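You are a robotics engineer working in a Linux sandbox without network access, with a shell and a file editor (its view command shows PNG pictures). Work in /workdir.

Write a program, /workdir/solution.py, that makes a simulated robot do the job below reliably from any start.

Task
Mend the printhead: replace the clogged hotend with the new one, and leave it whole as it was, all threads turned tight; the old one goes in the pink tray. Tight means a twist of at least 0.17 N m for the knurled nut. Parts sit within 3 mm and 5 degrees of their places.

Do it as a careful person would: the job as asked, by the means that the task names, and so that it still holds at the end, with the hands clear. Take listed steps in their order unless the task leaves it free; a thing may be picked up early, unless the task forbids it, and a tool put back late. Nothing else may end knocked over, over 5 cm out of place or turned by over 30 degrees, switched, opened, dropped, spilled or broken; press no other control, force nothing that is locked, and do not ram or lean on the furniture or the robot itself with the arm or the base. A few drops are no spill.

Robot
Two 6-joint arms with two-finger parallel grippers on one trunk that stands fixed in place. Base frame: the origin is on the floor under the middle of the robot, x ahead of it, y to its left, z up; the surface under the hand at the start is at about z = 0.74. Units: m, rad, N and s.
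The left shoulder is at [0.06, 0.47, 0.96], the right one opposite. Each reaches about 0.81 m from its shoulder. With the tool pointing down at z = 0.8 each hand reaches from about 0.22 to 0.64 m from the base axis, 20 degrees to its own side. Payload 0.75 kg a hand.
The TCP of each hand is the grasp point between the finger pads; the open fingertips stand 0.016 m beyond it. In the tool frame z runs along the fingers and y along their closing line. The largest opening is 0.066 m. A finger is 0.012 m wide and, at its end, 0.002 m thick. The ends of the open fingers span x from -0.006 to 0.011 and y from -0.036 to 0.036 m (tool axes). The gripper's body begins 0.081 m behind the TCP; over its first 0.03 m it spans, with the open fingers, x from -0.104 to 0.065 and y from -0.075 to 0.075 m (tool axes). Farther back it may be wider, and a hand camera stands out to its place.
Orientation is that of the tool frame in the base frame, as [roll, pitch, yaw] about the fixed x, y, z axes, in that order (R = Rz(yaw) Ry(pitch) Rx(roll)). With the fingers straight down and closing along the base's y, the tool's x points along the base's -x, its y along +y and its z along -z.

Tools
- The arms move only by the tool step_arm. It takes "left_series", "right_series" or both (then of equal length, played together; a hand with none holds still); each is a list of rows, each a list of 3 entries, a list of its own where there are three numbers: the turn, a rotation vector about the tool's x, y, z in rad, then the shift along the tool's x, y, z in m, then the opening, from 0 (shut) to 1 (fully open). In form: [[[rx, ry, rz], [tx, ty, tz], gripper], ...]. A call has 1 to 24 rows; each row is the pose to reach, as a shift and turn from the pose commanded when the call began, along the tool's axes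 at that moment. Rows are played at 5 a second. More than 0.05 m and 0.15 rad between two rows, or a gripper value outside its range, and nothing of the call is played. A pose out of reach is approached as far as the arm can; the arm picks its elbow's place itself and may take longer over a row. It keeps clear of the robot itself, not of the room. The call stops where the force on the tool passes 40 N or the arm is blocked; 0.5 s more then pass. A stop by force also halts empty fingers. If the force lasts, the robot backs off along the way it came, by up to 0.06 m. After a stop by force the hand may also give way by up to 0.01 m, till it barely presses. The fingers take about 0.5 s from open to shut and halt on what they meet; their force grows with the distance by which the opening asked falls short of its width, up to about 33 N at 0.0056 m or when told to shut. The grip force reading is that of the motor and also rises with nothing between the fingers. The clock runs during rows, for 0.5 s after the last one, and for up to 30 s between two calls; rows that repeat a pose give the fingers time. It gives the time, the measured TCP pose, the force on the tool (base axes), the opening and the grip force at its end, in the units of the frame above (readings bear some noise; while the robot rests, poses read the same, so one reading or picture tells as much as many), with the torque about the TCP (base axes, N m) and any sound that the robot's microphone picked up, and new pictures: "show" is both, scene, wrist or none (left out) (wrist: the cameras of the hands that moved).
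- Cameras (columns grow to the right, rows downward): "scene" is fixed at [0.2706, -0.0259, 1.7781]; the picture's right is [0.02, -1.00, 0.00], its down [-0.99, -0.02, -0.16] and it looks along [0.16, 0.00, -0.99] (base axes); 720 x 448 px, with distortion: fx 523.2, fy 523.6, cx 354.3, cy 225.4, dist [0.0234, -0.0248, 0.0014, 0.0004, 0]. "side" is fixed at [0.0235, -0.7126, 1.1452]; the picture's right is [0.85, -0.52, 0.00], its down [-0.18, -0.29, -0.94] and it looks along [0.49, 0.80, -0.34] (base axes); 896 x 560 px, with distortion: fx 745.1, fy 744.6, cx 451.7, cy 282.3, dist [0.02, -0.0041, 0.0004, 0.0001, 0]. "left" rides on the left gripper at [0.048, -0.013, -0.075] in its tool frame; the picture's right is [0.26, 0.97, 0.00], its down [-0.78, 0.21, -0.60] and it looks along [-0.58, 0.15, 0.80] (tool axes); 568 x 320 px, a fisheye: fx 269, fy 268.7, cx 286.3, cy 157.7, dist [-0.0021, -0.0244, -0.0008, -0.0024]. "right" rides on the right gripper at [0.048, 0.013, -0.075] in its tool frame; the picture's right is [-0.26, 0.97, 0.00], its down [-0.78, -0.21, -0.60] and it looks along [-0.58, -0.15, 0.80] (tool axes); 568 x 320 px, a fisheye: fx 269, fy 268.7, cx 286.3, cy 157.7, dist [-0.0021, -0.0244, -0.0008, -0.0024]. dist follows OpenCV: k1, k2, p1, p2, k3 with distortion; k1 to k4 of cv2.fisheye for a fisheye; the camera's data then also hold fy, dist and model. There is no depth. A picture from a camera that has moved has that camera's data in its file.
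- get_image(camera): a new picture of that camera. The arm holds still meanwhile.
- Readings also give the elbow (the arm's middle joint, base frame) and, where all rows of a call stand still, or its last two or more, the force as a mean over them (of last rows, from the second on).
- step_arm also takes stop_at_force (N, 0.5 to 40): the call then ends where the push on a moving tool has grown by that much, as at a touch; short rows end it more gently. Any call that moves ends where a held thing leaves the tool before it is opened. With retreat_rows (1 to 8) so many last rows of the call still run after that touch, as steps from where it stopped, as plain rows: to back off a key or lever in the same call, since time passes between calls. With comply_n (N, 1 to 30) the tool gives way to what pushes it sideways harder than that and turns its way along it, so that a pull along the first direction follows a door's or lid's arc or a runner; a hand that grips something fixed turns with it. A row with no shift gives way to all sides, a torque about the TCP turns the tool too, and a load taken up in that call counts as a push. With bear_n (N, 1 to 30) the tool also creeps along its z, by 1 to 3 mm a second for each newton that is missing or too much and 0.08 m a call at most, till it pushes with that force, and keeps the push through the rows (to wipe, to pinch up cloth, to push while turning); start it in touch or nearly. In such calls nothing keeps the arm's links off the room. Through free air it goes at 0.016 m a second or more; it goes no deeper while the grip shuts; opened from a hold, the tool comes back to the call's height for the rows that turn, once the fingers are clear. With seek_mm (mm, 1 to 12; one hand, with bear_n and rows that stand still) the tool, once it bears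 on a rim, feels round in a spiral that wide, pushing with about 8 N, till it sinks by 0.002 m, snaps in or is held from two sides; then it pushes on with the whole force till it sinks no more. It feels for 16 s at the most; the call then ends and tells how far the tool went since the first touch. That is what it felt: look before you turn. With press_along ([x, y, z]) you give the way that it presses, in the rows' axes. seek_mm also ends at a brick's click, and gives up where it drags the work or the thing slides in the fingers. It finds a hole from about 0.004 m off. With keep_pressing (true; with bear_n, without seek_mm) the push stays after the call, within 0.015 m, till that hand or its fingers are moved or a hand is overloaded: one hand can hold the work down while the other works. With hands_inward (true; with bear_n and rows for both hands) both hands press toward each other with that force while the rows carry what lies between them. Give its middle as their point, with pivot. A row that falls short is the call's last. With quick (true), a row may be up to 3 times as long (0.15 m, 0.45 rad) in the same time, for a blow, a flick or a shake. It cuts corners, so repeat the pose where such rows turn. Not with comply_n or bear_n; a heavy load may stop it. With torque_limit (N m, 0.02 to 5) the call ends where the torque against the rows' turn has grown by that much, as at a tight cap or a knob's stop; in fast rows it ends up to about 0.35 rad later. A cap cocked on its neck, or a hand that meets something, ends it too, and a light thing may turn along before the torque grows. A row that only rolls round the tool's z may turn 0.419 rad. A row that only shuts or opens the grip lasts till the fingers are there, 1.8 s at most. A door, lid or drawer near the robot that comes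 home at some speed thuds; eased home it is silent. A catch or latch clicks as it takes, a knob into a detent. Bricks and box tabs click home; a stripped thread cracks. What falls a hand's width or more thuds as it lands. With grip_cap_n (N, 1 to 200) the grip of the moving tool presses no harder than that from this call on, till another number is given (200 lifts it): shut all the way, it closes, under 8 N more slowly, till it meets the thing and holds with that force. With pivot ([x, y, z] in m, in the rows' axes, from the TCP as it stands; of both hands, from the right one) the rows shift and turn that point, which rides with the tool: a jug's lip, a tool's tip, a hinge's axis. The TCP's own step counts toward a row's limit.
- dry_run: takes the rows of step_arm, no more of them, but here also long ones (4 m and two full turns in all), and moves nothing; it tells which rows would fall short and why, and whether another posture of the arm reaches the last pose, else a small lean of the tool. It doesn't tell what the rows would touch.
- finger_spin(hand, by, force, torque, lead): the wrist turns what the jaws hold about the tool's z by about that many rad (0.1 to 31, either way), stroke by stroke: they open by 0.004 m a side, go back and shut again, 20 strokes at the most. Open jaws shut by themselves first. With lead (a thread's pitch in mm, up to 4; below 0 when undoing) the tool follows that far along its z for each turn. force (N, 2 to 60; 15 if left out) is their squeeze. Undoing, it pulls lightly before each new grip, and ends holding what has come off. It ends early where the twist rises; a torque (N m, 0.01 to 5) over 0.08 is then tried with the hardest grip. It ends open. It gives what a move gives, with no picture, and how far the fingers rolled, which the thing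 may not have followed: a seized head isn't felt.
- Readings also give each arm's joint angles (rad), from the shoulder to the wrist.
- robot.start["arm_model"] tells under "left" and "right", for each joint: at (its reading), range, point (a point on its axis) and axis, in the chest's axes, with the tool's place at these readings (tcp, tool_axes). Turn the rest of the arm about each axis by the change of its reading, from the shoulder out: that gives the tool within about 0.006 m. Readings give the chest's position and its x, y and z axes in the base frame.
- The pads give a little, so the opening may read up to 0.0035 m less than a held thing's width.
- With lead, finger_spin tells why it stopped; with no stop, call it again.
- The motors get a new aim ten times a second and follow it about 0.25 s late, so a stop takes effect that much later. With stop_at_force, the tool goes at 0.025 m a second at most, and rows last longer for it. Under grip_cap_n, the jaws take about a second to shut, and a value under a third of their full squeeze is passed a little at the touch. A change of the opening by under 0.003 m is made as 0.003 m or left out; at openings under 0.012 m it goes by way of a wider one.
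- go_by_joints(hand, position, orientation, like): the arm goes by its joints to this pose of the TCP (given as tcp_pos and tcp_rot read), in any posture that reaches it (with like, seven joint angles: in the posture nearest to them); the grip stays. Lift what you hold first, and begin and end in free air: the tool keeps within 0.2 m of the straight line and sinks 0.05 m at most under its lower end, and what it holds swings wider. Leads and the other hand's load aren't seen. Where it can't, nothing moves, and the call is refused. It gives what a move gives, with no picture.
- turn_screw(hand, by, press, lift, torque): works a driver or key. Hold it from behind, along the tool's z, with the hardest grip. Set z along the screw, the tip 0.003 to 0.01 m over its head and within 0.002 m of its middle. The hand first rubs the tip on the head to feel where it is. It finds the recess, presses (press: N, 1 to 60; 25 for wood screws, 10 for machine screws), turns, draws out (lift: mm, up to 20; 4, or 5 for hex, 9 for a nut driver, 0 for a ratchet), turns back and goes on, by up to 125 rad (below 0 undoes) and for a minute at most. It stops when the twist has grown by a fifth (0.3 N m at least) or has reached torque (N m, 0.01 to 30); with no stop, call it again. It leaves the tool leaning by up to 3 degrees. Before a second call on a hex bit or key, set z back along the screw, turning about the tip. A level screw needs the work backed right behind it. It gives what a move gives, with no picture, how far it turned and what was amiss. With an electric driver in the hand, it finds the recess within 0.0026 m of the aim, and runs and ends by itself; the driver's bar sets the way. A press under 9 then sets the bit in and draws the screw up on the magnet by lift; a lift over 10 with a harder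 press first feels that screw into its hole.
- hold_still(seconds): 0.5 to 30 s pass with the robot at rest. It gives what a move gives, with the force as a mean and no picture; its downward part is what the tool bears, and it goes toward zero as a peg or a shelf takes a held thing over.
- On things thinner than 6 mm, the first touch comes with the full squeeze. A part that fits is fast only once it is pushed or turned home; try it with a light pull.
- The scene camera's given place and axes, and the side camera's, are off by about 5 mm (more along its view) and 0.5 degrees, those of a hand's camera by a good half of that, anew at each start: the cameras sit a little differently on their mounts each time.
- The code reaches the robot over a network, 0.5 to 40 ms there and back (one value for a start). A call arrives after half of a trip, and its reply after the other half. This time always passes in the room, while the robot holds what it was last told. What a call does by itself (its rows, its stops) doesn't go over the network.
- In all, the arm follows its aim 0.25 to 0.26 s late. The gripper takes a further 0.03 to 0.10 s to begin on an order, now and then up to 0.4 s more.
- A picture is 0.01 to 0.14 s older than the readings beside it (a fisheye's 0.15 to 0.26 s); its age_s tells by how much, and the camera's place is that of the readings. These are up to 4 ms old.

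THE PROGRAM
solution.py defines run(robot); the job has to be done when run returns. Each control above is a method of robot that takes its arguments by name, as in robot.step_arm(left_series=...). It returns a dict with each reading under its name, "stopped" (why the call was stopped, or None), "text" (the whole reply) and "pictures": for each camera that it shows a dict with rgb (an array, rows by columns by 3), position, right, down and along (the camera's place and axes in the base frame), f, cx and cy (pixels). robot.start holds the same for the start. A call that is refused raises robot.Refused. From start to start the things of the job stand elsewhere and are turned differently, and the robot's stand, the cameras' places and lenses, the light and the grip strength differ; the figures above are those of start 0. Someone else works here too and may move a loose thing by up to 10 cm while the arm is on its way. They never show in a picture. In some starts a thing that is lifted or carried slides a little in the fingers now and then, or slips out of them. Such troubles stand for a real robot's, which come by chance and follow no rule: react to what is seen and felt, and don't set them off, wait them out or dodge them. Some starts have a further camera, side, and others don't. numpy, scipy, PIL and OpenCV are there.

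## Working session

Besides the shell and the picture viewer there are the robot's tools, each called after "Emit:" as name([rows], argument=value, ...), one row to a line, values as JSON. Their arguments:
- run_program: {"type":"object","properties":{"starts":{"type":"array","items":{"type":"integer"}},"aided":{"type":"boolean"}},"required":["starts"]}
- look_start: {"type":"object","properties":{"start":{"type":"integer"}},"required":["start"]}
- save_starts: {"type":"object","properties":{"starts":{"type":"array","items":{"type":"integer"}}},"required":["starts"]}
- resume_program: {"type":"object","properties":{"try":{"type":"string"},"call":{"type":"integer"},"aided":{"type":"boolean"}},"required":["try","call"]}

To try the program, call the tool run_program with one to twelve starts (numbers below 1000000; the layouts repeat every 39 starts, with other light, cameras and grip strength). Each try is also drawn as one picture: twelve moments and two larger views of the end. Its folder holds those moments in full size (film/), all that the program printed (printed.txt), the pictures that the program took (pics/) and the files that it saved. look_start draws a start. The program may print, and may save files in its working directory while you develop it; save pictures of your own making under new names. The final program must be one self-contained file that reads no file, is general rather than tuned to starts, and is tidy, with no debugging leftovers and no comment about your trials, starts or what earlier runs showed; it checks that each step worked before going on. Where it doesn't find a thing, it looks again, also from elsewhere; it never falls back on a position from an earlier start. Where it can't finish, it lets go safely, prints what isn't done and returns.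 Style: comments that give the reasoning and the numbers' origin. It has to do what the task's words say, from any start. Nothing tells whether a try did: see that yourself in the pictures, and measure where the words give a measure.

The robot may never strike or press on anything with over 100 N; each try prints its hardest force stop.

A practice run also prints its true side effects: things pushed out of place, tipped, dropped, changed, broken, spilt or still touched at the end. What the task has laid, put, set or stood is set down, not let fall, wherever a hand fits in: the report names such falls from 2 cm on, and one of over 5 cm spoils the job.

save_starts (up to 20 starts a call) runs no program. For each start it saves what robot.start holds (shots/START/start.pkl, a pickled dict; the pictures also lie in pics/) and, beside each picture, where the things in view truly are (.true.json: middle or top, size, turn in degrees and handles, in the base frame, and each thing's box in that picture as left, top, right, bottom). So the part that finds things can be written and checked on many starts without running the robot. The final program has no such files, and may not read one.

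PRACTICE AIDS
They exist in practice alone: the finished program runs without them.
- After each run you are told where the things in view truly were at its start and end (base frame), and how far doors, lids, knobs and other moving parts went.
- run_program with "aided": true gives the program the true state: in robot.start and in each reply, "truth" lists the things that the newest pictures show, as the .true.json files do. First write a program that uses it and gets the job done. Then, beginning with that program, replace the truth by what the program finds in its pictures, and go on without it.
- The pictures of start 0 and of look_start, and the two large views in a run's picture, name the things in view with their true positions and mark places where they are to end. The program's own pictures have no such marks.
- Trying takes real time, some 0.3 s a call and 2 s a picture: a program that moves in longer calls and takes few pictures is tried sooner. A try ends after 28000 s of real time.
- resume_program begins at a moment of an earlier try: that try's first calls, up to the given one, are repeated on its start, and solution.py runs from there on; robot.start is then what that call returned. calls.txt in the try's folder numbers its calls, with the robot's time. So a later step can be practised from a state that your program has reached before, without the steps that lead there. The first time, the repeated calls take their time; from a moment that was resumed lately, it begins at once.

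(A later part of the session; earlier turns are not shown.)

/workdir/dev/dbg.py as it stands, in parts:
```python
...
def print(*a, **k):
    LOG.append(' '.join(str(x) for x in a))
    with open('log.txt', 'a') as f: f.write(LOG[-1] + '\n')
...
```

Emit:
run_program(starts=[1000,1001,1002,1003,1004,1005,1006,1007,1008,1009,1010,1011])

```text
start 1000: the program ran to its end; ended at 1086 s after 651 calls; force stops 0; side effects: none; picture: runs/046_start1000/film.png
truly, at the start (base frame, m): printhead middle [0.43, 0.015, 0.781], turned -90.0 degrees; new hotend middle [0.386, 0.225, 0.76], turned -74.0 degrees; fan duct middle [0.382, 0.015, 0.801], turned -90.0 degrees; head cover middle [0.425, 0.015, 0.802], turned -90.0 degrees; clogged hotend middle [0.407, 0.015, 0.785], turned -90.0 degrees; pink tray top [0.344, -0.255, 0.753], turned -90.0 degrees; print head kit board middle [0.425, 0.015, 0.748], turned -90.0 degrees; print head leaflet middle [0.72, 0.128, 0.873], turned -89.0 degrees; scrap tray middle [0.344, -0.255, 0.759], turned -90.0 degrees
truly, at the end (base frame, m): printhead middle [0.43, 0.018, 0.781], turned -90.0 degrees; new hotend middle [0.407, 0.018, 0.785], turned -90.0 degrees; fan duct middle [0.383, 0.018, 0.801], turned -90.0 degrees; head cover middle [0.425, 0.018, 0.802], turned -90.0 degrees; clogged hotend middle [0.342, -0.253, 0.761], turned -60.0 degrees; pink tray top [0.344, -0.255, 0.753], turned -90.0 degrees; scrap tray middle [0.344, -0.255, 0.759], turned -90.0 degrees
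The left nut is tightened to 0.32 N m.
The right nut is tightened to 0.34 N m.
The printhead is mended.

start 1001: the program ran to its end; ended at 1097 s after 631 calls; force stops 0; side effects: none; picture: runs/046_start1001/film.png
truly, at the start (base frame, m): printhead middle [0.422, 0.08, 0.781], turned -88.0 degrees; new hotend middle [0.379, 0.279, 0.76], turned -96.0 degrees; clamp bar middle [0.417, 0.08, 0.798], turned -88.0 degrees; fan duct middle [0.374, 0.078, 0.801], turned -88.0 degrees; head cover middle [0.417, 0.08, 0.802], turned -88.0 degrees; clogged hotend middle [0.399, 0.079, 0.785], turned -88.0 degrees; pink tray top [0.345, -0.193, 0.753], turned -88.0 degrees; scrap tray middle [0.345, -0.193, 0.759], turned -88.0 degrees; print head kit board middle [0.417, 0.08, 0.748], turned -88.0 degrees
truly, at the end (base frame, m): printhead middle [0.422, 0.08, 0.781], turned -88.0 degrees; new hotend middle [0.399, 0.079, 0.785], turned -88.0 degrees; clamp bar middle [0.418, 0.08, 0.798], turned -88.0 degrees; fan duct middle [0.375, 0.079, 0.801], turned -89.0 degrees; head cover middle [0.417, 0.08, 0.802], turned -89.0 degrees; clogged hotend middle [0.344, -0.192, 0.761], turned -58.0 degrees; pink tray top [0.345, -0.193, 0.753], turned -88.0 degrees; scrap tray middle [0.345, -0.193, 0.759], turned -88.0 degrees
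The left nut is tightened to 0.29 N m.
The right nut is tightened to 0.29 N m.
The printhead is mended.

start 1002: the program ran to its end; ended at 1094 s after 647 calls; force stops 0; side effects: none; picture: runs/046_start1002/film.png
truly, at the start (base frame, m): printhead middle [0.426, 0.117, 0.781], turned -90.0 degrees; new hotend middle [0.416, 0.332, 0.757], turned 151.0 degrees; fan duct middle [0.378, 0.117, 0.801], turned -90.0 degrees; head cover middle [0.421, 0.117, 0.802], turned -90.0 degrees; clogged hotend middle [0.403, 0.117, 0.785], turned -90.0 degrees; pink tray top [0.34, -0.153, 0.753], turned -90.0 degrees; print head kit board middle [0.421, 0.117, 0.748], turned -90.0 degrees; scrap tray middle [0.34, -0.153, 0.759], turned -90.0 degrees; print head leaflet middle [0.742, 0.152, 0.873], turned -87.0 degrees
truly, at the end (base frame, m): printhead middle [0.424, 0.119, 0.781], turned -90.0 degrees; new hotend middle [0.401, 0.12, 0.785], turned -91.0 degrees; fan duct middle [0.376, 0.119, 0.801], turned -90.0 degrees; head cover middle [0.419, 0.119, 0.802], turned -90.0 degrees; clogged hotend middle [0.338, -0.151, 0.761], turned -30.0 degrees; pink tray top [0.34, -0.152, 0.753], turned -90.0 degrees; scrap tray middle [0.34, -0.152, 0.759], turned -90.0 degrees
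The left nut is tightened to 0.30 N m.
The right nut is tightened to 0.34 N m.
The printhead is mended.

start 1003: the program ran to its end; ended at 1031 s after 622 calls; force stops 0; side effects: none; picture: runs/046_start1003/film.png
truly, at the start (base frame, m): printhead middle [0.452, 0.163, 0.781], turned -89.0 degrees; new hotend middle [0.406, 0.328, 0.757], turned -37.0 degrees; fan duct middle [0.405, 0.162, 0.801], turned -89.0 degrees; head cover middle [0.447, 0.163, 0.802], turned -89.0 degrees; clogged hotend middle [0.429, 0.162, 0.785], turned -89.0 degrees; pink tray top [0.373, -0.109, 0.753], turned -89.0 degrees; scrap tray middle [0.373, -0.109, 0.759], turned -89.0 degrees; print head kit board middle [0.447, 0.163, 0.748], turned -89.0 degrees; print head leaflet middle [0.795, 0.149, 0.873], turned -80.0 degrees
truly, at the end (base frame, m): printhead middle [0.452, 0.163, 0.781], turned -89.0 degrees; new hotend middle [0.429, 0.163, 0.785], turned -90.0 degrees; fan duct middle [0.404, 0.163, 0.801], turned -90.0 degrees; head cover middle [0.447, 0.163, 0.802], turned -89.0 degrees; clogged hotend middle [0.37, -0.108, 0.761], turned -29.0 degrees; pink tray top [0.373, -0.109, 0.753], turned -89.0 degrees; print head kit board middle [0.448, 0.163, 0.748], turned -89.0 degrees; scrap tray middle [0.373, -0.109, 0.759], turned -89.0 degrees
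The left nut is tightened to 0.32 N m.
The right nut is tightened to 0.28 N m.
The printhead is mended.

start 1004: the program ran to its end; ended at 1061 s after 626 calls; force stops 0; side effects: none; picture: runs/046_start1004/film.png
truly, at the start (base frame, m): printhead middle [0.452, 0.104, 0.781], turned -91.0 degrees; new hotend middle [0.427, 0.299, 0.757], turned -138.0 degrees; fan duct middle [0.404, 0.105, 0.801], turned -91.0 degrees; head cover middle [0.447, 0.105, 0.802], turned -91.0 degrees; clogged hotend middle [0.429, 0.105, 0.785], turned -91.0 degrees; pink tray top [0.365, -0.165, 0.753], turned -91.0 degrees; scrap tray middle [0.365, -0.165, 0.759], turned -91.0 degrees; print head kit board middle [0.447, 0.105, 0.748], turned -91.0 degrees
truly, at the end (base frame, m): printhead middle [0.453, 0.105, 0.781], turned -91.0 degrees; new hotend middle [0.43, 0.106, 0.785], turned -92.0 degrees; fan duct middle [0.405, 0.106, 0.801], turned -91.0 degrees; head cover middle [0.448, 0.105, 0.802], turned -91.0 degrees; clogged hotend middle [0.363, -0.166, 0.761], turned -31.0 degrees; pink tray top [0.365, -0.165, 0.753], turned -91.0 degrees; scrap tray middle [0.365, -0.165, 0.759], turned -91.0 degrees
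The left nut is tightened to 0.31 N m.
The right nut is tightened to 0.30 N m.
The printhead is mended.

start 1005: the program ran to its end; ended at 1068 s after 694 calls; force stops 0; side effects: none; picture: runs/046_start1005/film.png
truly, at the start (base frame, m): printhead middle [0.476, 0.043, 0.781], turned -90.0 degrees; new hotend middle [0.38, 0.273, 0.757], turned 159.0 degrees; clamp bar middle [0.471, 0.043, 0.798], turned -90.0 degrees; fan duct middle [0.428, 0.043, 0.801], turned -90.0 degrees; head cover middle [0.471, 0.043, 0.802], turned -90.0 degrees; clogged hotend middle [0.453, 0.043, 0.785], turned -90.0 degrees; pink tray top [0.392, -0.227, 0.753], turned -90.0 degrees; scrap tray middle [0.392, -0.227, 0.759], turned -90.0 degrees; print head kit board middle [0.471, 0.043, 0.748], turned -90.0 degrees
truly, at the end (base frame, m): printhead middle [0.478, 0.045, 0.781], turned -89.0 degrees; new hotend middle [0.455, 0.045, 0.785], turned -89.0 degrees; clamp bar middle [0.474, 0.045, 0.798], turned -89.0 degrees; fan duct middle [0.43, 0.045, 0.801], turned -90.0 degrees; head cover middle [0.473, 0.045, 0.802], turned -89.0 degrees; clogged hotend middle [0.394, -0.226, 0.761], turned -60.0 degrees; pink tray top [0.393, -0.227, 0.753], turned -90.0 degrees; scrap tray middle [0.393, -0.227, 0.759], turned -90.0 degrees
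The left nut is tightened to 0.28 N m.
The right nut is tightened to 0.31 N m.
The printhead is mended.

start 1006: the program ran to its end; ended at 1332 s after 735 calls; force stops 0; side effects: none; picture: runs/046_start1006/film.png
truly, at the start (base frame, m): printhead middle [0.401, -0.009, 0.781], turned -89.0 degrees; new hotend middle [0.407, 0.178, 0.762], turned 47.0 degrees; fan duct middle [0.353, -0.01, 0.801], turned -89.0 degrees; head cover middle [0.396, -0.009, 0.802], turned -89.0 degrees; clogged hotend middle [0.378, -0.01, 0.785], turned -89.0 degrees; pink tray top [0.321, -0.281, 0.753], turned -89.0 degrees; scrap tray middle [0.321, -0.281, 0.759], turned -89.0 degrees; print head kit board middle [0.396, -0.009, 0.748], turned -89.0 degrees; print head leaflet middle [0.721, 0.048, 0.873], turned -104.0 degrees
truly, at the end (base frame, m): printhead middle [0.403, -0.008, 0.781], turned -89.0 degrees; new hotend middle [0.38, -0.008, 0.785], turned -88.0 degrees; fan duct middle [0.356, -0.008, 0.801], turned -89.0 degrees; head cover middle [0.398, -0.008, 0.802], turned -89.0 degrees; clogged hotend middle [0.322, -0.28, 0.761], turned -60.0 degrees; pink tray top [0.322, -0.282, 0.753], turned -89.0 degrees; scrap tray middle [0.322, -0.282, 0.759], turned -89.0 degrees
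Trouble: the new hotend does not go into its place.
The left nut is tightened to 0.32 N m.
The right nut is tightened to 0.29 N m.
The printhead is mended.

start 1007: the program ran to its end; ended at 1123 s after 658 calls; force stops 0; side effects: none; picture: runs/046_start1007/film.png
truly, at the start (base frame, m): printhead middle [0.423, 0.064, 0.781], turned -91.0 degrees; new hotend middle [0.309, 0.221, 0.759], turned -45.0 degrees; fan duct middle [0.375, 0.065, 0.801], turned -91.0 degrees; head cover middle [0.418, 0.064, 0.802], turned -91.0 degrees; clogged hotend middle [0.4, 0.064, 0.785], turned -91.0 degrees; pink tray top [0.332, -0.204, 0.753], turned -91.0 degrees; scrap tray middle [0.332, -0.204, 0.759], turned -91.0 degrees; print head kit board middle [0.418, 0.064, 0.748], turned -91.0 degrees
truly, at the end (base frame, m): printhead middle [0.423, 0.065, 0.781], turned -91.0 degrees; new hotend middle [0.4, 0.066, 0.785], turned -92.0 degrees; fan duct middle [0.375, 0.067, 0.801], turned -92.0 degrees; head cover middle [0.418, 0.065, 0.802], turned -91.0 degrees; clogged hotend middle [0.33, -0.204, 0.761], turned -31.0 degrees; pink tray top [0.332, -0.204, 0.753], turned -91.0 degrees; scrap tray middle [0.332, -0.204, 0.759], turned -91.0 degrees
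The left nut is tightened to 0.33 N m.
The right nut is tightened to 0.30 N m.
The printhead is mended.

start 1008: the program ran to its end; ended at 1029 s after 615 calls; force stops 0; side effects: none; picture: runs/046_start1008/film.png
truly, at the start (base frame, m): printhead middle [0.416, 0.1, 0.781], turned -93.0 degrees; new hotend middle [0.475, 0.253, 0.757], turned 127.0 degrees; clamp bar middle [0.411, 0.101, 0.798], turned -93.0 degrees; fan duct middle [0.368, 0.103, 0.801], turned -93.0 degrees; head cover middle [0.411, 0.101, 0.802], turned -93.0 degrees; clogged hotend middle [0.393, 0.102, 0.785], turned -93.0 degrees; pink tray top [0.316, -0.164, 0.753], turned -93.0 degrees; scrap tray middle [0.316, -0.164, 0.759], turned -93.0 degrees; print head kit board middle [0.411, 0.101, 0.748], turned -93.0 degrees
truly, at the end (base frame, m): printhead middle [0.416, 0.102, 0.781], turned -93.0 degrees; new hotend middle [0.393, 0.103, 0.785], turned -93.0 degrees; clamp bar middle [0.411, 0.102, 0.798], turned -93.0 degrees; fan duct middle [0.368, 0.105, 0.801], turned -93.0 degrees; head cover middle [0.411, 0.102, 0.802], turned -93.0 degrees; clogged hotend middle [0.318, -0.166, 0.761], turned -33.0 degrees; pink tray top [0.316, -0.164, 0.753], turned -93.0 degrees; scrap tray middle [0.316, -0.164, 0.759], turned -93.0 degrees
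The left nut is tightened to 0.31 N m.
The right nut is tightened to 0.33 N m.
The printhead is mended.

start 1009: the program ran to its end; ended at 1092 s after 653 calls; force stops 0; side effects: none; picture: runs/046_start1009/film.png
truly, at the start (base frame, m): printhead middle [0.42, 0.105, 0.781], turned -93.0 degrees; new hotend middle [0.316, 0.21, 0.757], turned -7.0 degrees; clamp bar middle [0.415, 0.106, 0.798], turned -93.0 degrees; fan duct middle [0.372, 0.108, 0.801], turned -93.0 degrees; head cover middle [0.415, 0.106, 0.802], turned -93.0 degrees; clogged hotend middle [0.397, 0.107, 0.785], turned -93.0 degrees; pink tray top [0.32, -0.16, 0.753], turned -93.0 degrees; scrap tray middle [0.32, -0.16, 0.759], turned -93.0 degrees; print head kit board middle [0.415, 0.106, 0.748], turned -93.0 degrees; print head leaflet middle [0.719, 0.149, 0.873], turned -94.0 degrees
truly, at the end (base frame, m): printhead middle [0.421, 0.105, 0.781], turned -94.0 degrees; new hotend middle [0.399, 0.107, 0.785], turned -94.0 degrees; clamp bar middle [0.417, 0.106, 0.798], turned -94.0 degrees; fan duct middle [0.374, 0.108, 0.801], turned -94.0 degrees; head cover middle [0.416, 0.106, 0.802], turned -94.0 degrees; clogged hotend middle [0.32, -0.159, 0.761], turned -34.0 degrees; pink tray top [0.321, -0.16, 0.753], turned -93.0 degrees; scrap tray middle [0.321, -0.16, 0.759], turned -93.0 degrees
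The left nut is tightened to 0.29 N m.
The right nut is tightened to 0.29 N m.
The printhead is mended.

start 1010: the program ran to its end; ended at 1078 s after 629 calls; force stops 0; side effects: none; picture: runs/046_start1010/film.png
truly, at the start (base frame, m): printhead middle [0.407, 0.19, 0.781], turned -91.0 degrees; new hotend middle [0.416, 0.375, 0.762], turned 55.0 degrees; clamp bar middle [0.402, 0.19, 0.798], turned -91.0 degrees; fan duct middle [0.359, 0.191, 0.801], turned -91.0 degrees; head cover middle [0.402, 0.19, 0.802], turned -91.0 degrees; clogged hotend middle [0.384, 0.191, 0.785], turned -91.0 degrees; pink tray top [0.316, -0.078, 0.753], turned -91.0 degrees; scrap tray middle [0.316, -0.078, 0.759], turned -91.0 degrees; print head kit board middle [0.402, 0.19, 0.748], turned -91.0 degrees
truly, at the end (base frame, m): printhead middle [0.408, 0.19, 0.781], turned -91.0 degrees; new hotend middle [0.385, 0.191, 0.785], turned -91.0 degrees; clamp bar middle [0.403, 0.191, 0.798], turned -91.0 degrees; fan duct middle [0.36, 0.191, 0.801], turned -91.0 degrees; head cover middle [0.403, 0.191, 0.802], turned -91.0 degrees; clogged hotend middle [0.314, -0.078, 0.761], turned -32.0 degrees; pink tray top [0.317, -0.078, 0.753], turned -91.0 degrees; print head kit board middle [0.403, 0.19, 0.748], turned -91.0 degrees
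The left nut is tightened to 0.28 N m.
The right nut is tightened to 0.31 N m.
The printhead is mended.

start 1011: the program ran to its end; ended at 1232 s after 700 calls; force stops 0; side effects: none; picture: runs/046_start1011/film.png
truly, at the start (base frame, m): printhead middle [0.464, 0.065, 0.781], turned -91.0 degrees; new hotend middle [0.445, 0.27, 0.757], turned 20.0 degrees; clamp bar middle [0.459, 0.065, 0.798], turned -91.0 degrees; fan duct middle [0.416, 0.066, 0.801], turned -91.0 degrees; head cover middle [0.459, 0.065, 0.802], turned -91.0 degrees; clogged hotend middle [0.441, 0.065, 0.785], turned -91.0 degrees; pink tray top [0.375, -0.204, 0.753], turned -91.0 degrees; scrap tray middle [0.375, -0.204, 0.759], turned -91.0 degrees; print head kit board middle [0.459, 0.065, 0.748], turned -91.0 degrees
truly, at the end (base frame, m): printhead middle [0.464, 0.069, 0.781], turned -90.0 degrees; new hotend middle [0.441, 0.069, 0.785], turned -90.0 degrees; clamp bar middle [0.459, 0.069, 0.798], turned -91.0 degrees; fan duct middle [0.416, 0.07, 0.801], turned -90.0 degrees; head cover middle [0.459, 0.069, 0.802], turned -90.0 degrees; clogged hotend middle [0.376, -0.201, 0.761], turned -60.0 degrees; pink tray top [0.375, -0.204, 0.753], turned -91.0 degrees; scrap tray middle [0.375, -0.204, 0.759], turned -91.0 degrees
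Trouble: the cover slipped out of the fingers.
Trouble: the left arm was stopped: stopped in row 1 (left hand): the held thing left the tool; the commanded pose is now the measured one.
The left nut is tightened to 0.34 N m.
The right nut is tightened to 0.28 N m.
The printhead is mended.
```

```bash
cd /workdir; cmp solution.py final_a.py.txt && echo same; ls runs/046_start1011 runs/046_start1011/film; ls runs/046_start1011/pics | tail -8; grep -n -i "left the tool\|heard" runs/046_start1011/calls.txt | cut -c1-200; head -3 runs/046_start1011/calls.txt | cut -c1-200; ls runs/046_start1011/pics/*.png | wc -l
```

```text
same
runs/046_start1011:
calls.txt
film
film.png
pics
printed.txt
solution.py

runs/046_start1011/film:
00_0s.png
01_72s.png
02_106s.png
03_163s.png
04_227s.png
05_319s.png
06_437s.png
07_587s.png
08_809s.png
09_949s.png
10_1109s.png
11_1232s.png
731_left.json
731_left.png
736_left.json
736_left.png
745_left.json
745_left.png
748_left.json
748_left.png
1 3.2 s step_arm
2 6.4 s step_arm
3 6.4 s get_image
120
```

View /workdir/runs/046_start1011/film.png

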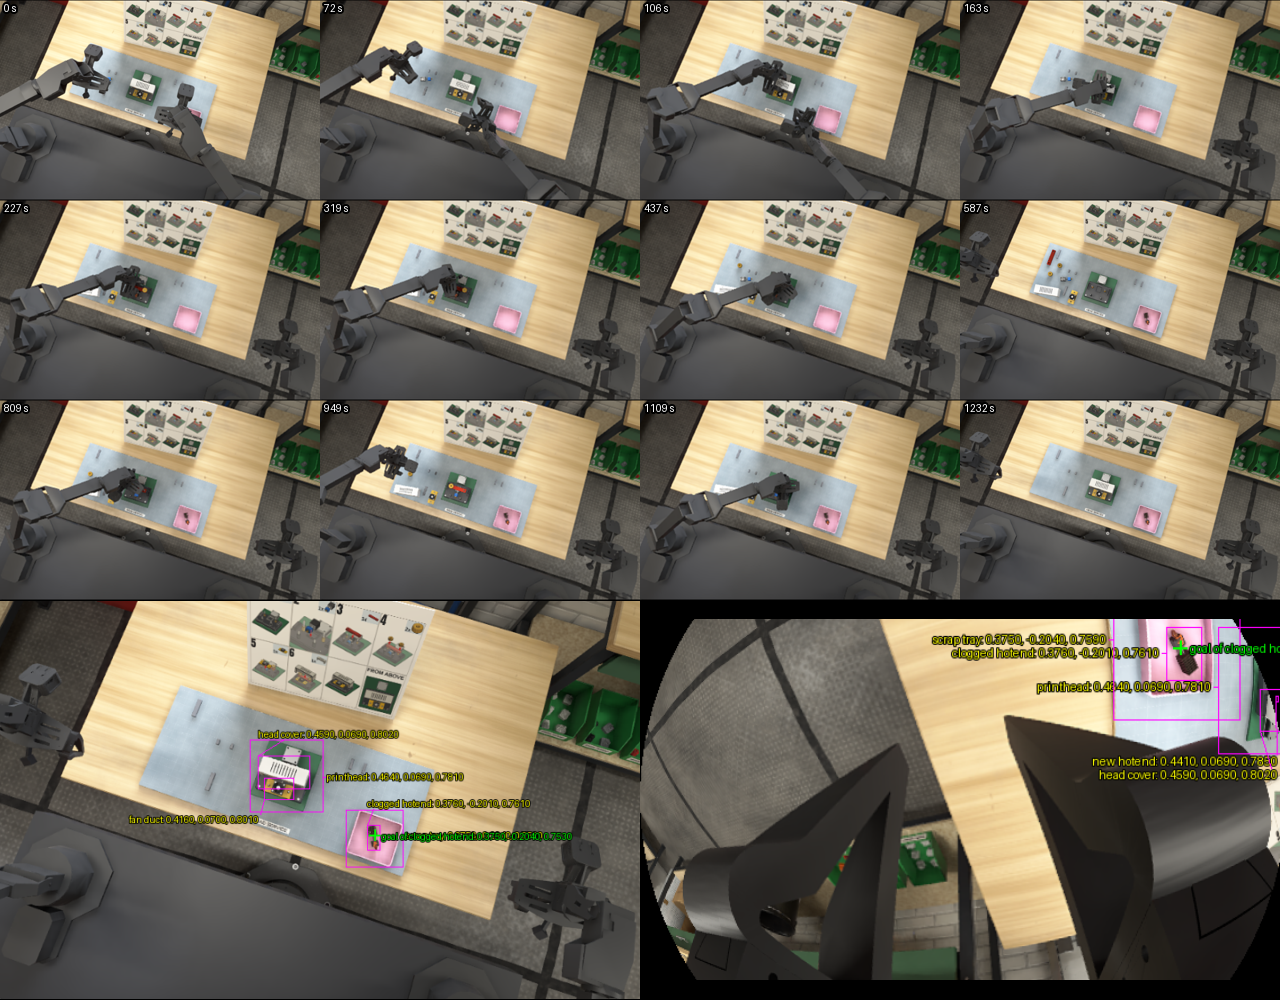

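```bash
cd /workdir; python3 - <<'EOF'
import glob,cv2,numpy as np
ims=[]
for s in range(1000,1012):
    f=sorted(glob.glob('runs/046_start%d/pics/*_left.png'%s))
    im=cv2.imread(f[-9]);cv2.putText(im,'%d %s'%(s,f[-9].split('/')[-1][:3]),(4,18),0,.6,(0,255,255),2);ims.append(im)
cv2.imwrite('v/nuts.png',np.vstack([np.hstack(ims[i:i+3]) for i in range(0,12,3)]))
f=sorted(glob.glob('runs/046_start1011/pics/*_left.png'));print([x.split('/')[-1][:3] for x in f[:16]])
ims=[]
for x in f[3:12]:
    im=cv2.imread(x);cv2.putText(im,x.split('/')[-1][:3],(4,18),0,.6,(0,255,255),2);ims.append(im)
cv2.imwrite('v/slip.png',np.vstack([np.hstack(ims[i:i+3]) for i in range(0,9,3)]))
EOF
sed -n 25,70p runs/046_start1011/calls.txt | tr '\n' ';' | cut -c1-1200
```

```text
['000', '008', '011', '031', '033', '040', '049', '054', '057', '061', '063', '067', '071', '076', '079', '081']
25 91.0 s step_arm;26 91.0 s get_image;27 92.7 s step_arm;28 94.5 s step_arm;29 95.7 s step_arm;30 96.8 s step_arm;31 98.1 s step_arm;32 98.2 s get_image;33 100.0 s step_arm;34 101.6 s step_arm;35 102.7 s step_arm;36 104.0 s step_arm;37 105.8 s step_arm;38 110.6 s step_arm;39 110.6 s get_image;40 112.3 s step_arm;41 113.4 s step_arm;42 118.0 s step_arm;43 118.0 s get_image;44 121.6 s step_arm;45 121.7 s get_image;46 152.6 s step_arm;47 158.0 s step_arm;48 158.0 s get_image;49 160.4 s step_arm;50 160.4 s get_image;51 162.6 s step_arm;52 164.1 s step_arm;53 164.1 s get_image;54 166.1 s step_arm;55 168.9 s step_arm;56 170.2 s step_arm;57 170.2 s get_image;58 172.4 s step_arm;59 174.2 s step_arm;60 175.3 s step_arm;61 175.3 s get_image;62 176.5 s step_arm;63 179.2 s step_arm;64 179.3 s get_image;65 181.4 s step_arm;66 181.4 s get_image;67 182.5 s step_arm;68 183.3 s step_arm;69 184.2 s step_arm;70 185.9 s step_arm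;
```

View /workdir/v/nuts.png

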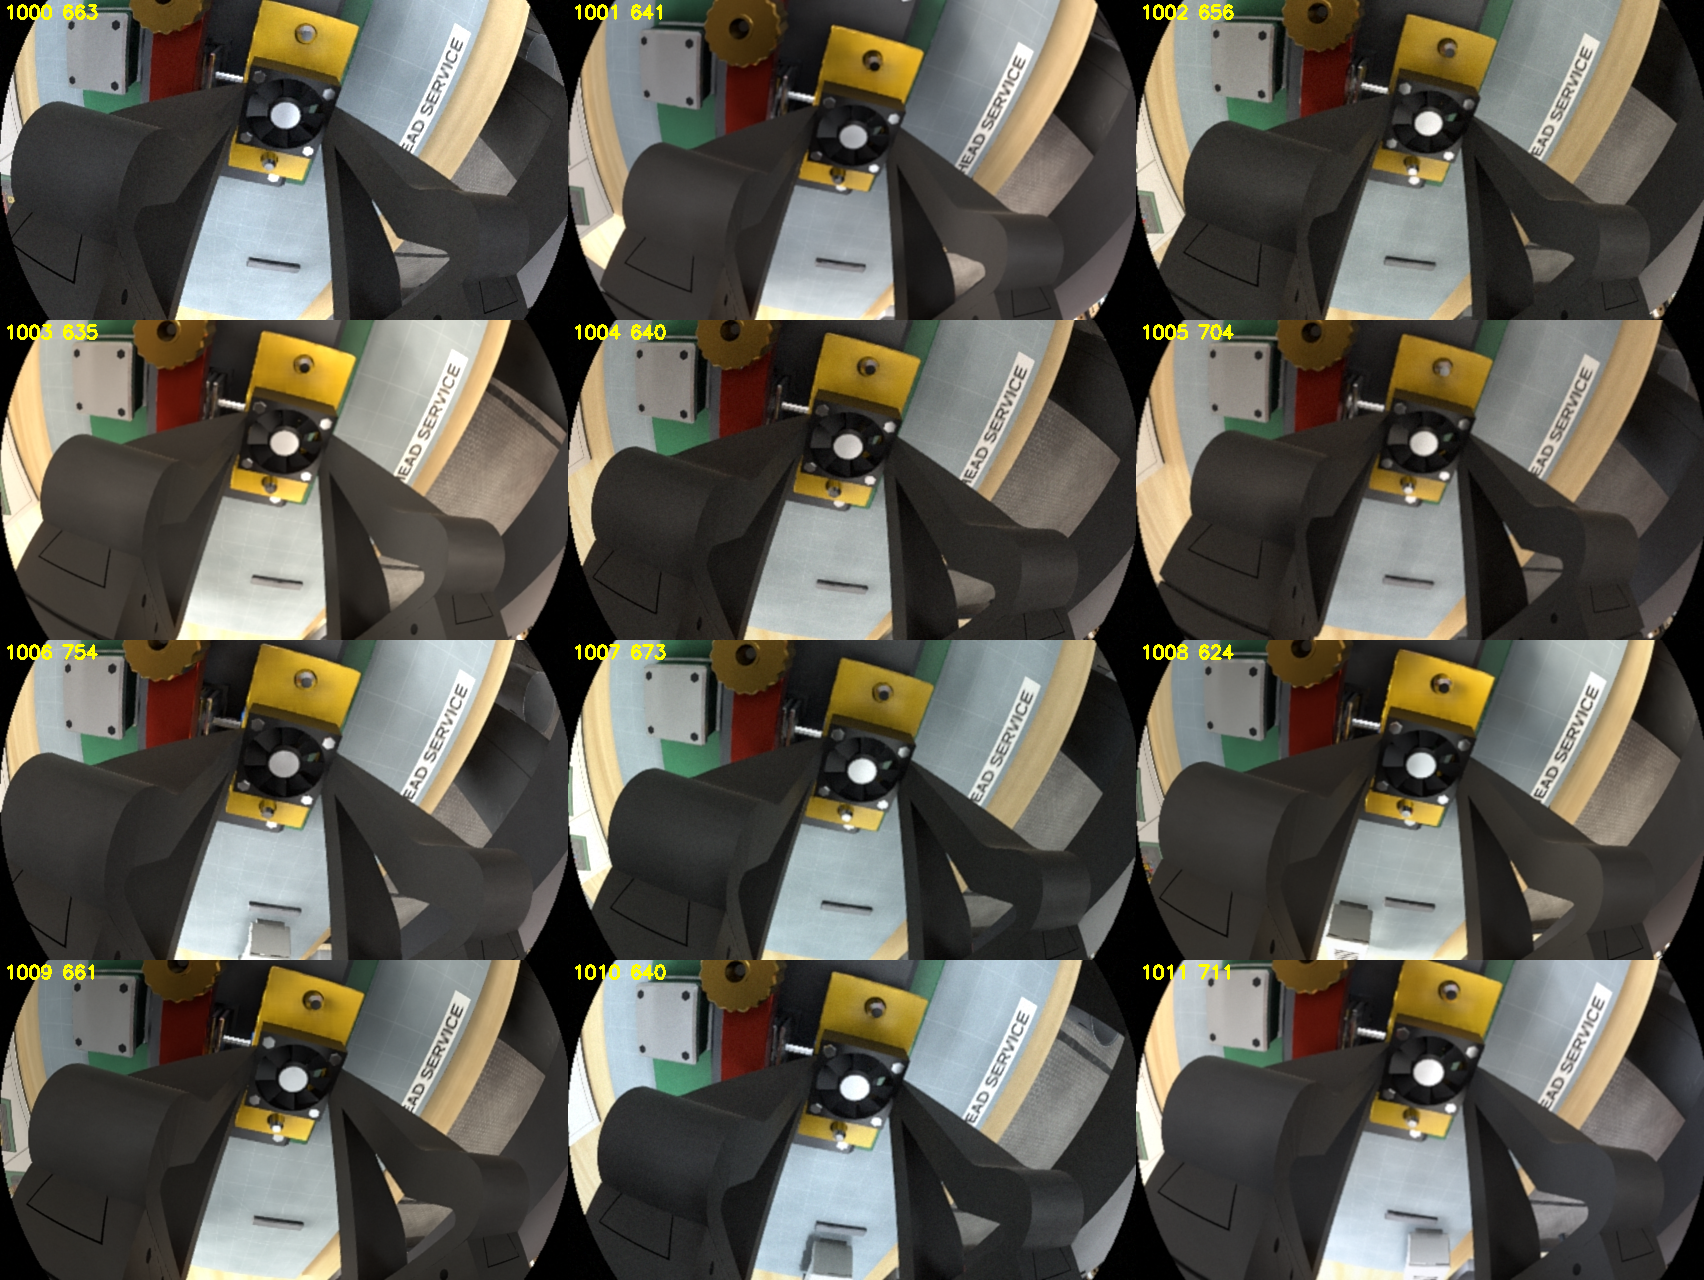

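View /workdir/v/slip.png

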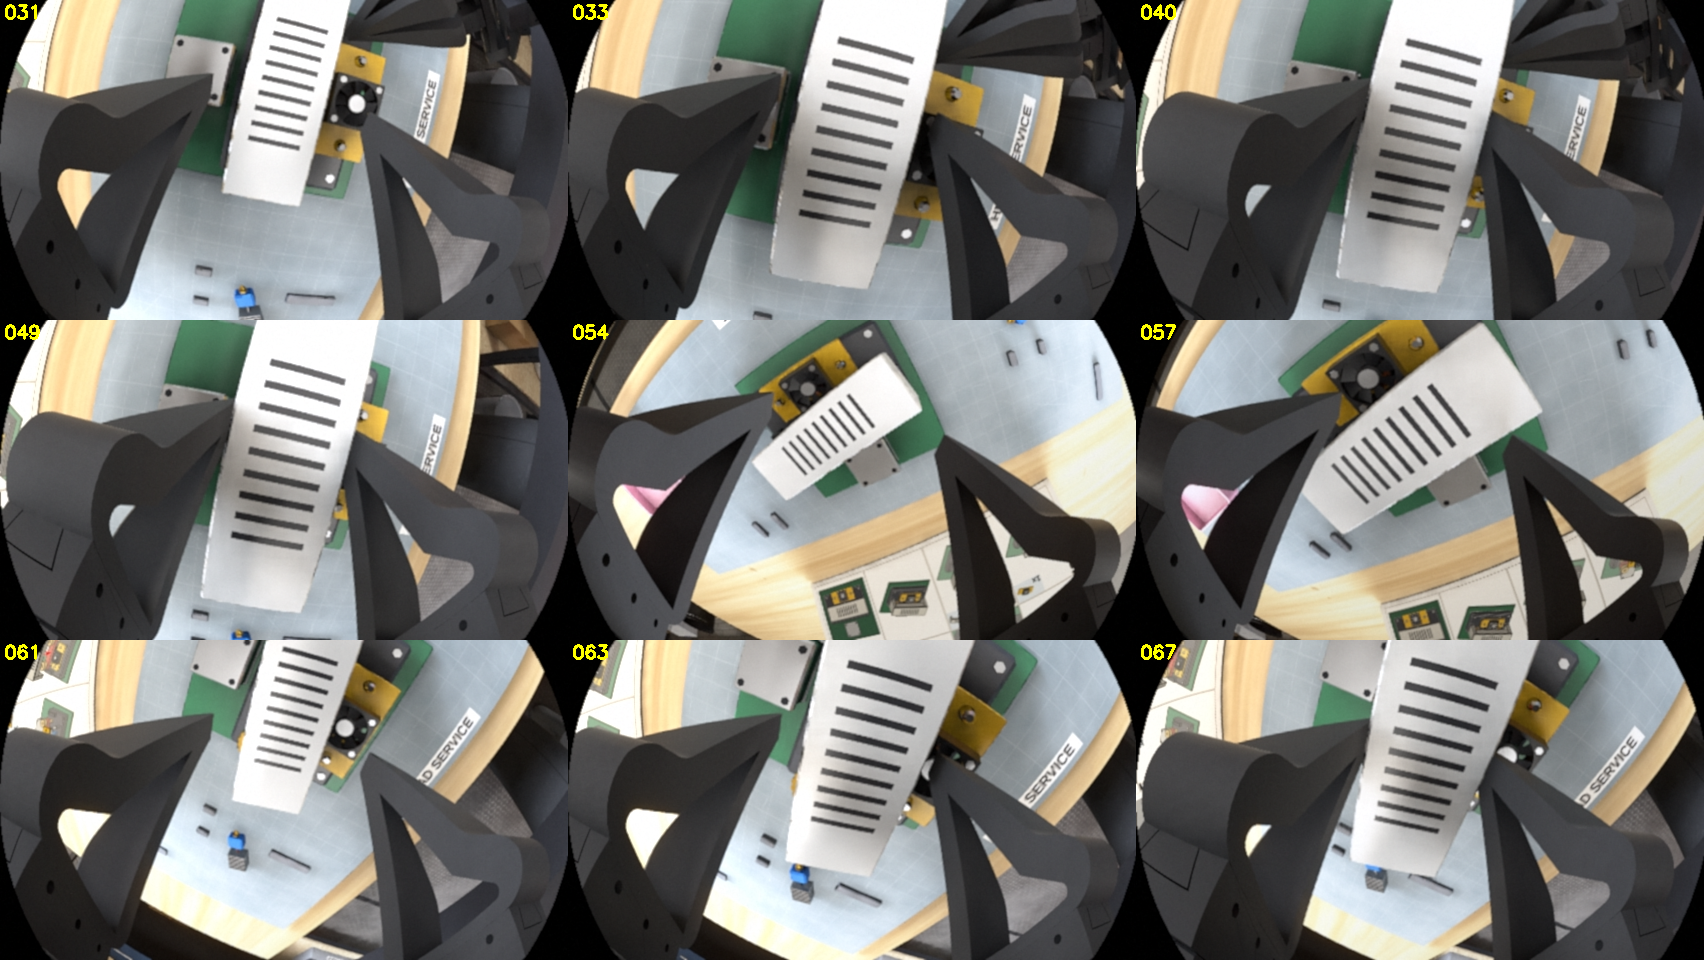

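```bash
cd /workdir; python3 - <<'EOF'
import glob,cv2,numpy as np
def tile(fs,cols,name,sc=1):
    ims=[]
    for x in fs:
        im=cv2.resize(cv2.imread(x),(int(568*sc),int(320*sc)));cv2.putText(im,x.split('start')[1][:4]+' '+x.split('/')[-1][:3],(4,16),0,.5,(0,255,255),2);ims.append(im)
    ims+=[ims[0]*0]*(-len(ims)%cols)
    cv2.imwrite(name,np.vstack([np.hstack(ims[i:i+cols]) for i in range(0,len(ims),cols)]))
L=lambda s:sorted(glob.glob('runs/046_start%d/pics/*_left.png'%s))
slid={1000,1005,1006,1011}
tile([L(s)[-14-3*(s in slid)] for s in range(1000,1012)],3,'v/nuts.png')
f=L(1011);print(len(f),[x.split('/')[-1][:3] for x in f]);tile(f[12:48],6,'v/slip.png',.5)
f=L(1006);print(len(f),[x.split('/')[-1][:3] for x in f])
EOF
```

```text
104 ['000', '008', '011', '031', '033', '040', '049', '054', '057', '061', '063', '067', '071', '076', '079', '081', '087', '093', '098', '103', '105', '118', '122', '125', '138', '182', '188', '191', '195', '199', '202', '205', '220', '267', '274', '277', '281', '285', '288', '290', '294', '299', '303', '310', '312', '318', '327', '331', '335', '367', '369', '371', '378', '380', '386', '390', '394', '396', '406', '408', '418', '422', '427', '429', '432', '437', '440', '442', '448', '450', '459', '464', '485', '495', '505', '524', '542', '565', '570', '572', '579', '581', '590', '595', '614', '642', '650', '673', '677', '679', '688', '693', '695', '703', '705', '711', '715', '719', '721', '729', '731', '736', '745', '748']
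113 ['000', '008', '012', '032', '034', '043', '052', '056', '062', '066', '068', '072', '077', '082', '085', '087', '099', '104', '106', '121', '166', '175', '181', '184', '188', '192', '195', '198', '212', '254', '264', '269', '271', '276', '280', '283', '285', '289', '295', '299', '306', '308', '310', '314', '319', '323', '351', '356', '358', '364', '371', '373', '384', '394', '401', '412', '419', '427', '433', '437', '440', '442', '446', '448', '450', '456', '458', '466', '470', '475', '478', '485', '487', '490', '494', '499', '501', '507', '509', '511', '516', '532', '542', '550', '567', '584', '612', '616', '618', '624', '627', '634', '639', '656', '680', '697', '718', '723', '725', '735', '739', '741', '747', '749', '754', '758', '762', '764', '770', '772', '775', '784', '787']
```

View /workdir/v/nuts.png

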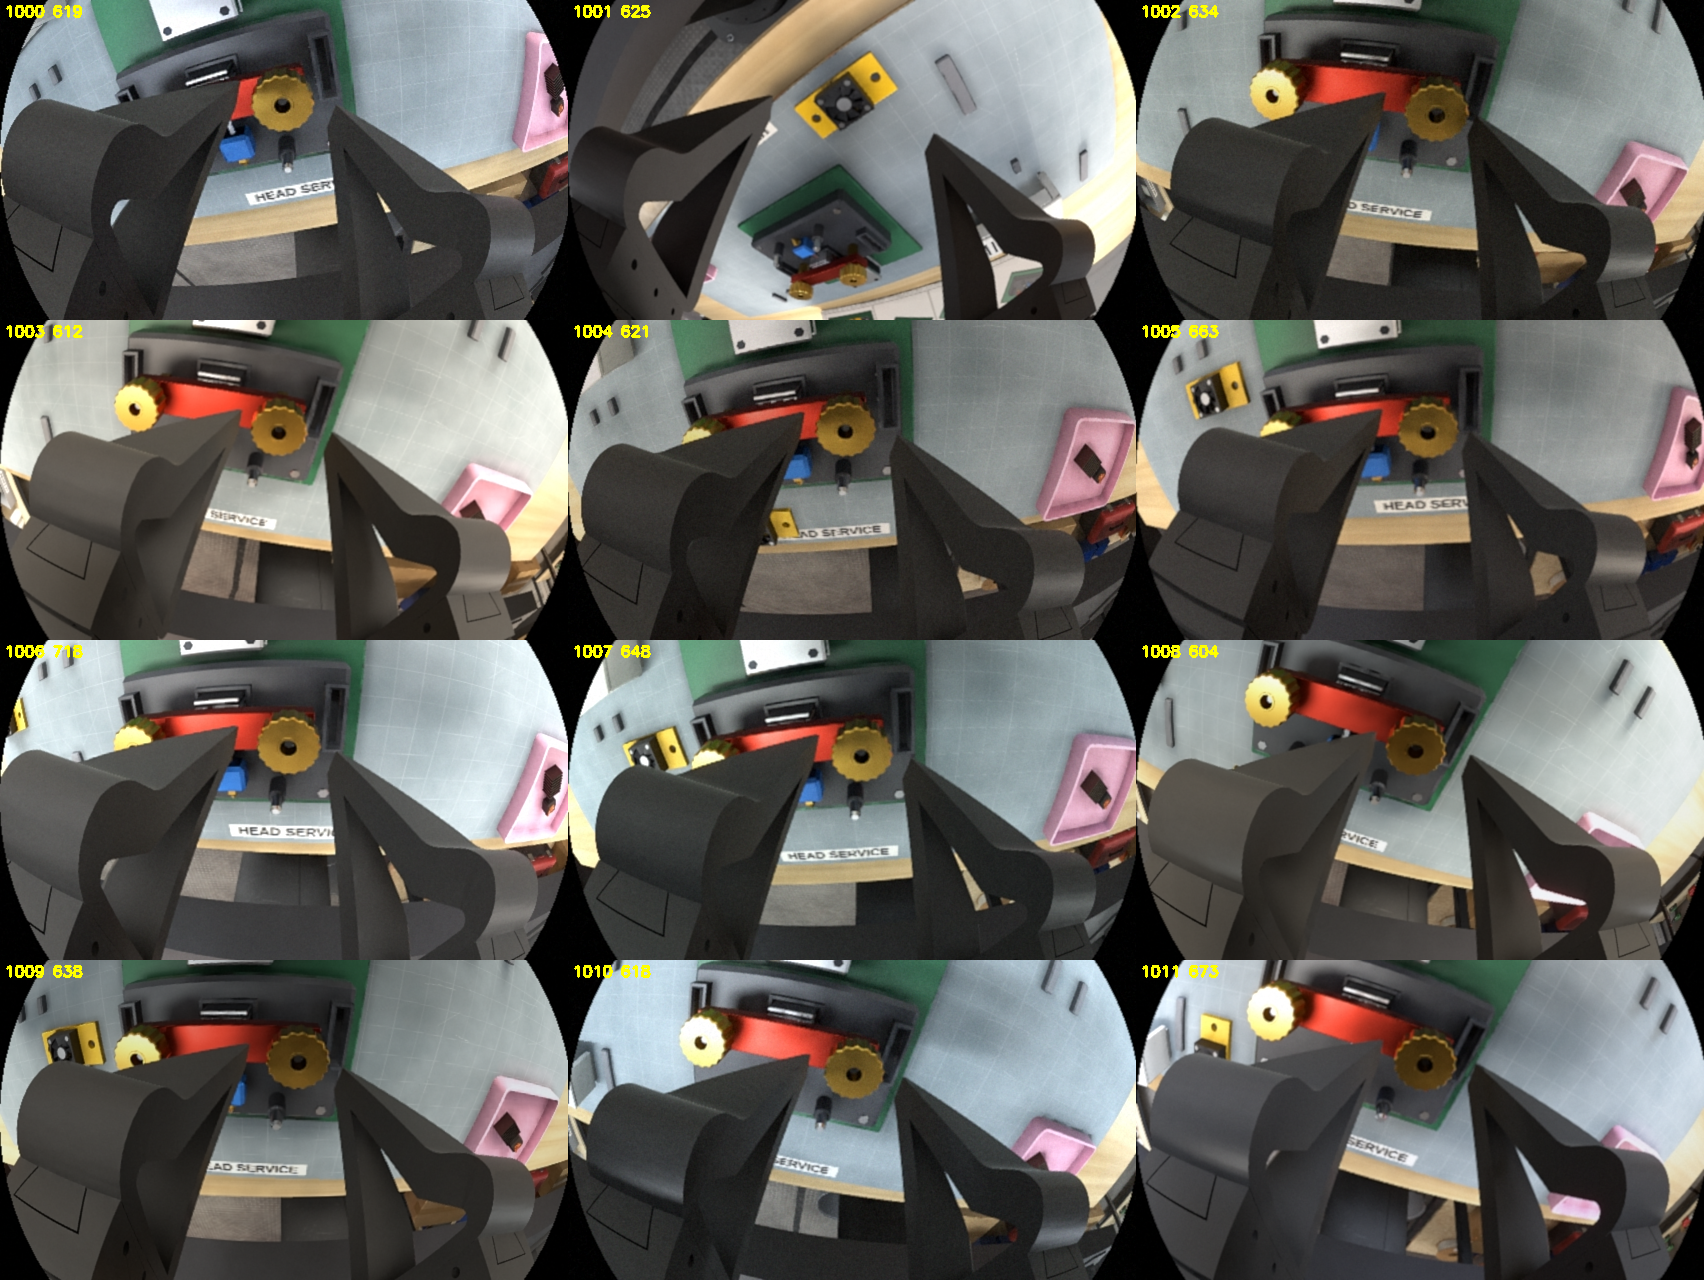

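View /workdir/v/slip.png

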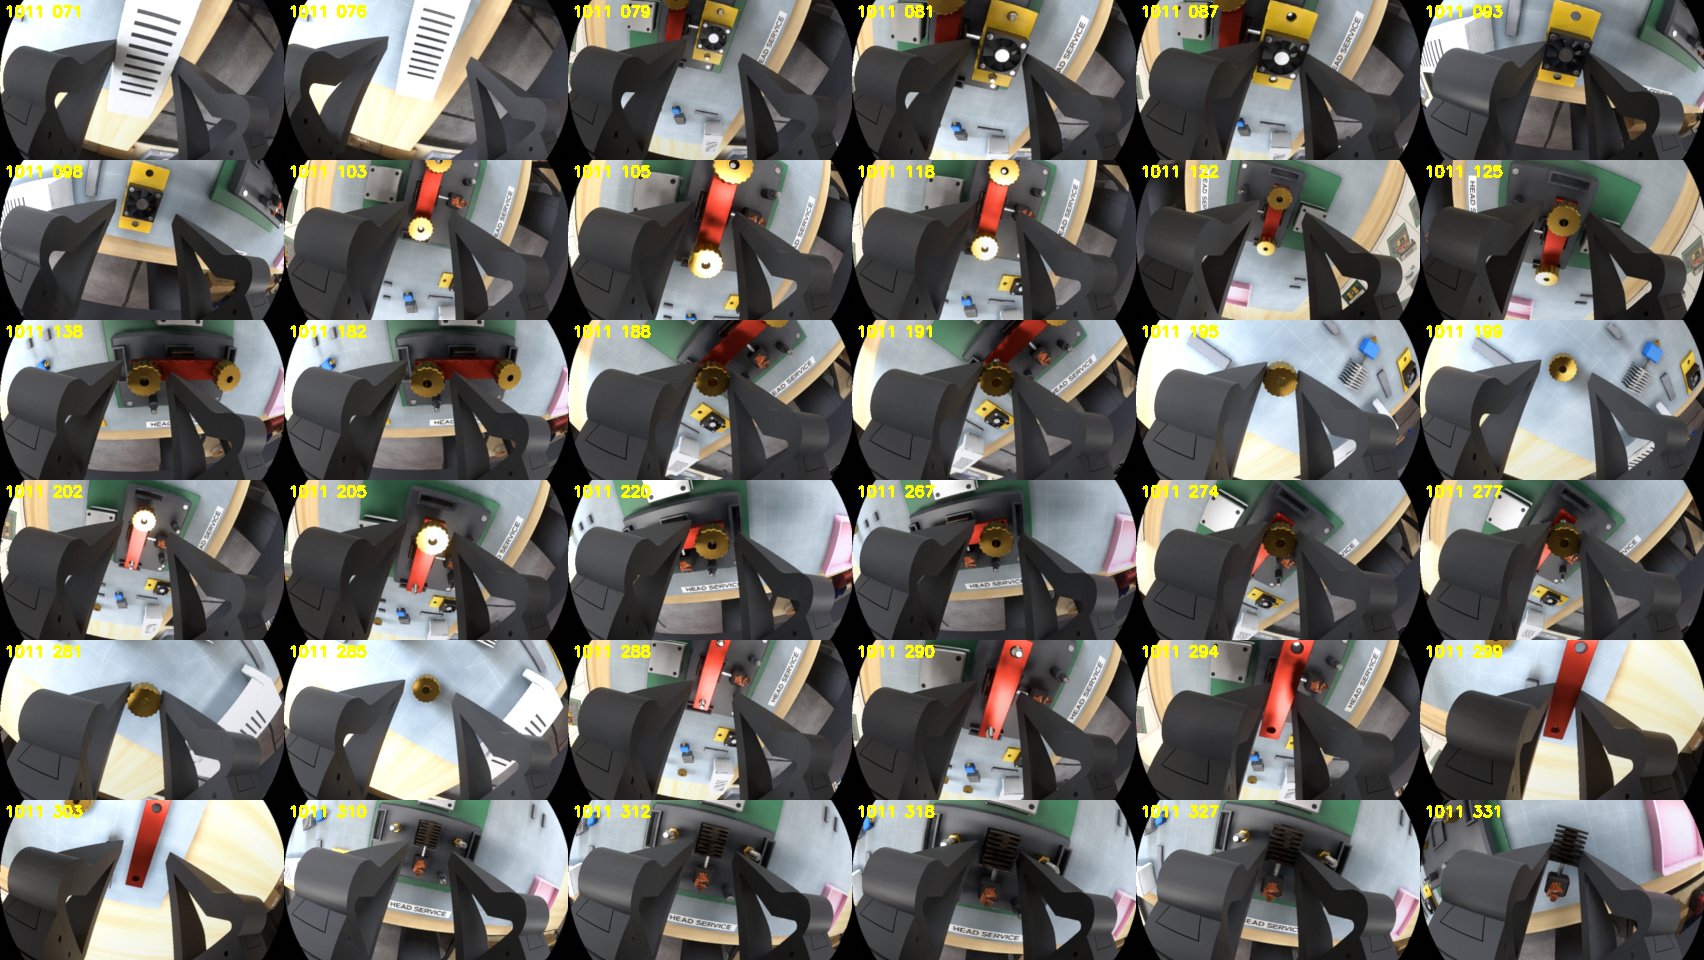

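```bash
cd /workdir; python3 - <<'EOF'
import glob,cv2,numpy as np
L=lambda s:sorted(glob.glob('runs/046_start%d/pics/*_left.png'%s))
fs=L(1011)[48:78]+L(1006)[47:68]+L(1000)[-16:-13]
ims=[]
for x in fs:
    im=cv2.resize(cv2.imread(x),(284,160));cv2.putText(im,x.split('start')[1][:4]+' '+x.split('/')[-1][:3],(4,16),0,.5,(0,255,255),2);ims.append(im)
cv2.imwrite('v/slip.png',np.vstack([np.hstack(ims[i:i+6]) for i in range(0,len(ims),6)]))
EOF
grep -n -i "start [0-9]\|trial\|earlier run\|debug\|open(\|note(" solution.py; python3 -m py_compile solution.py && cmp solution.py runs/046_start1011/solution.py && echo "final = tested"
```

```text
final = tested
```

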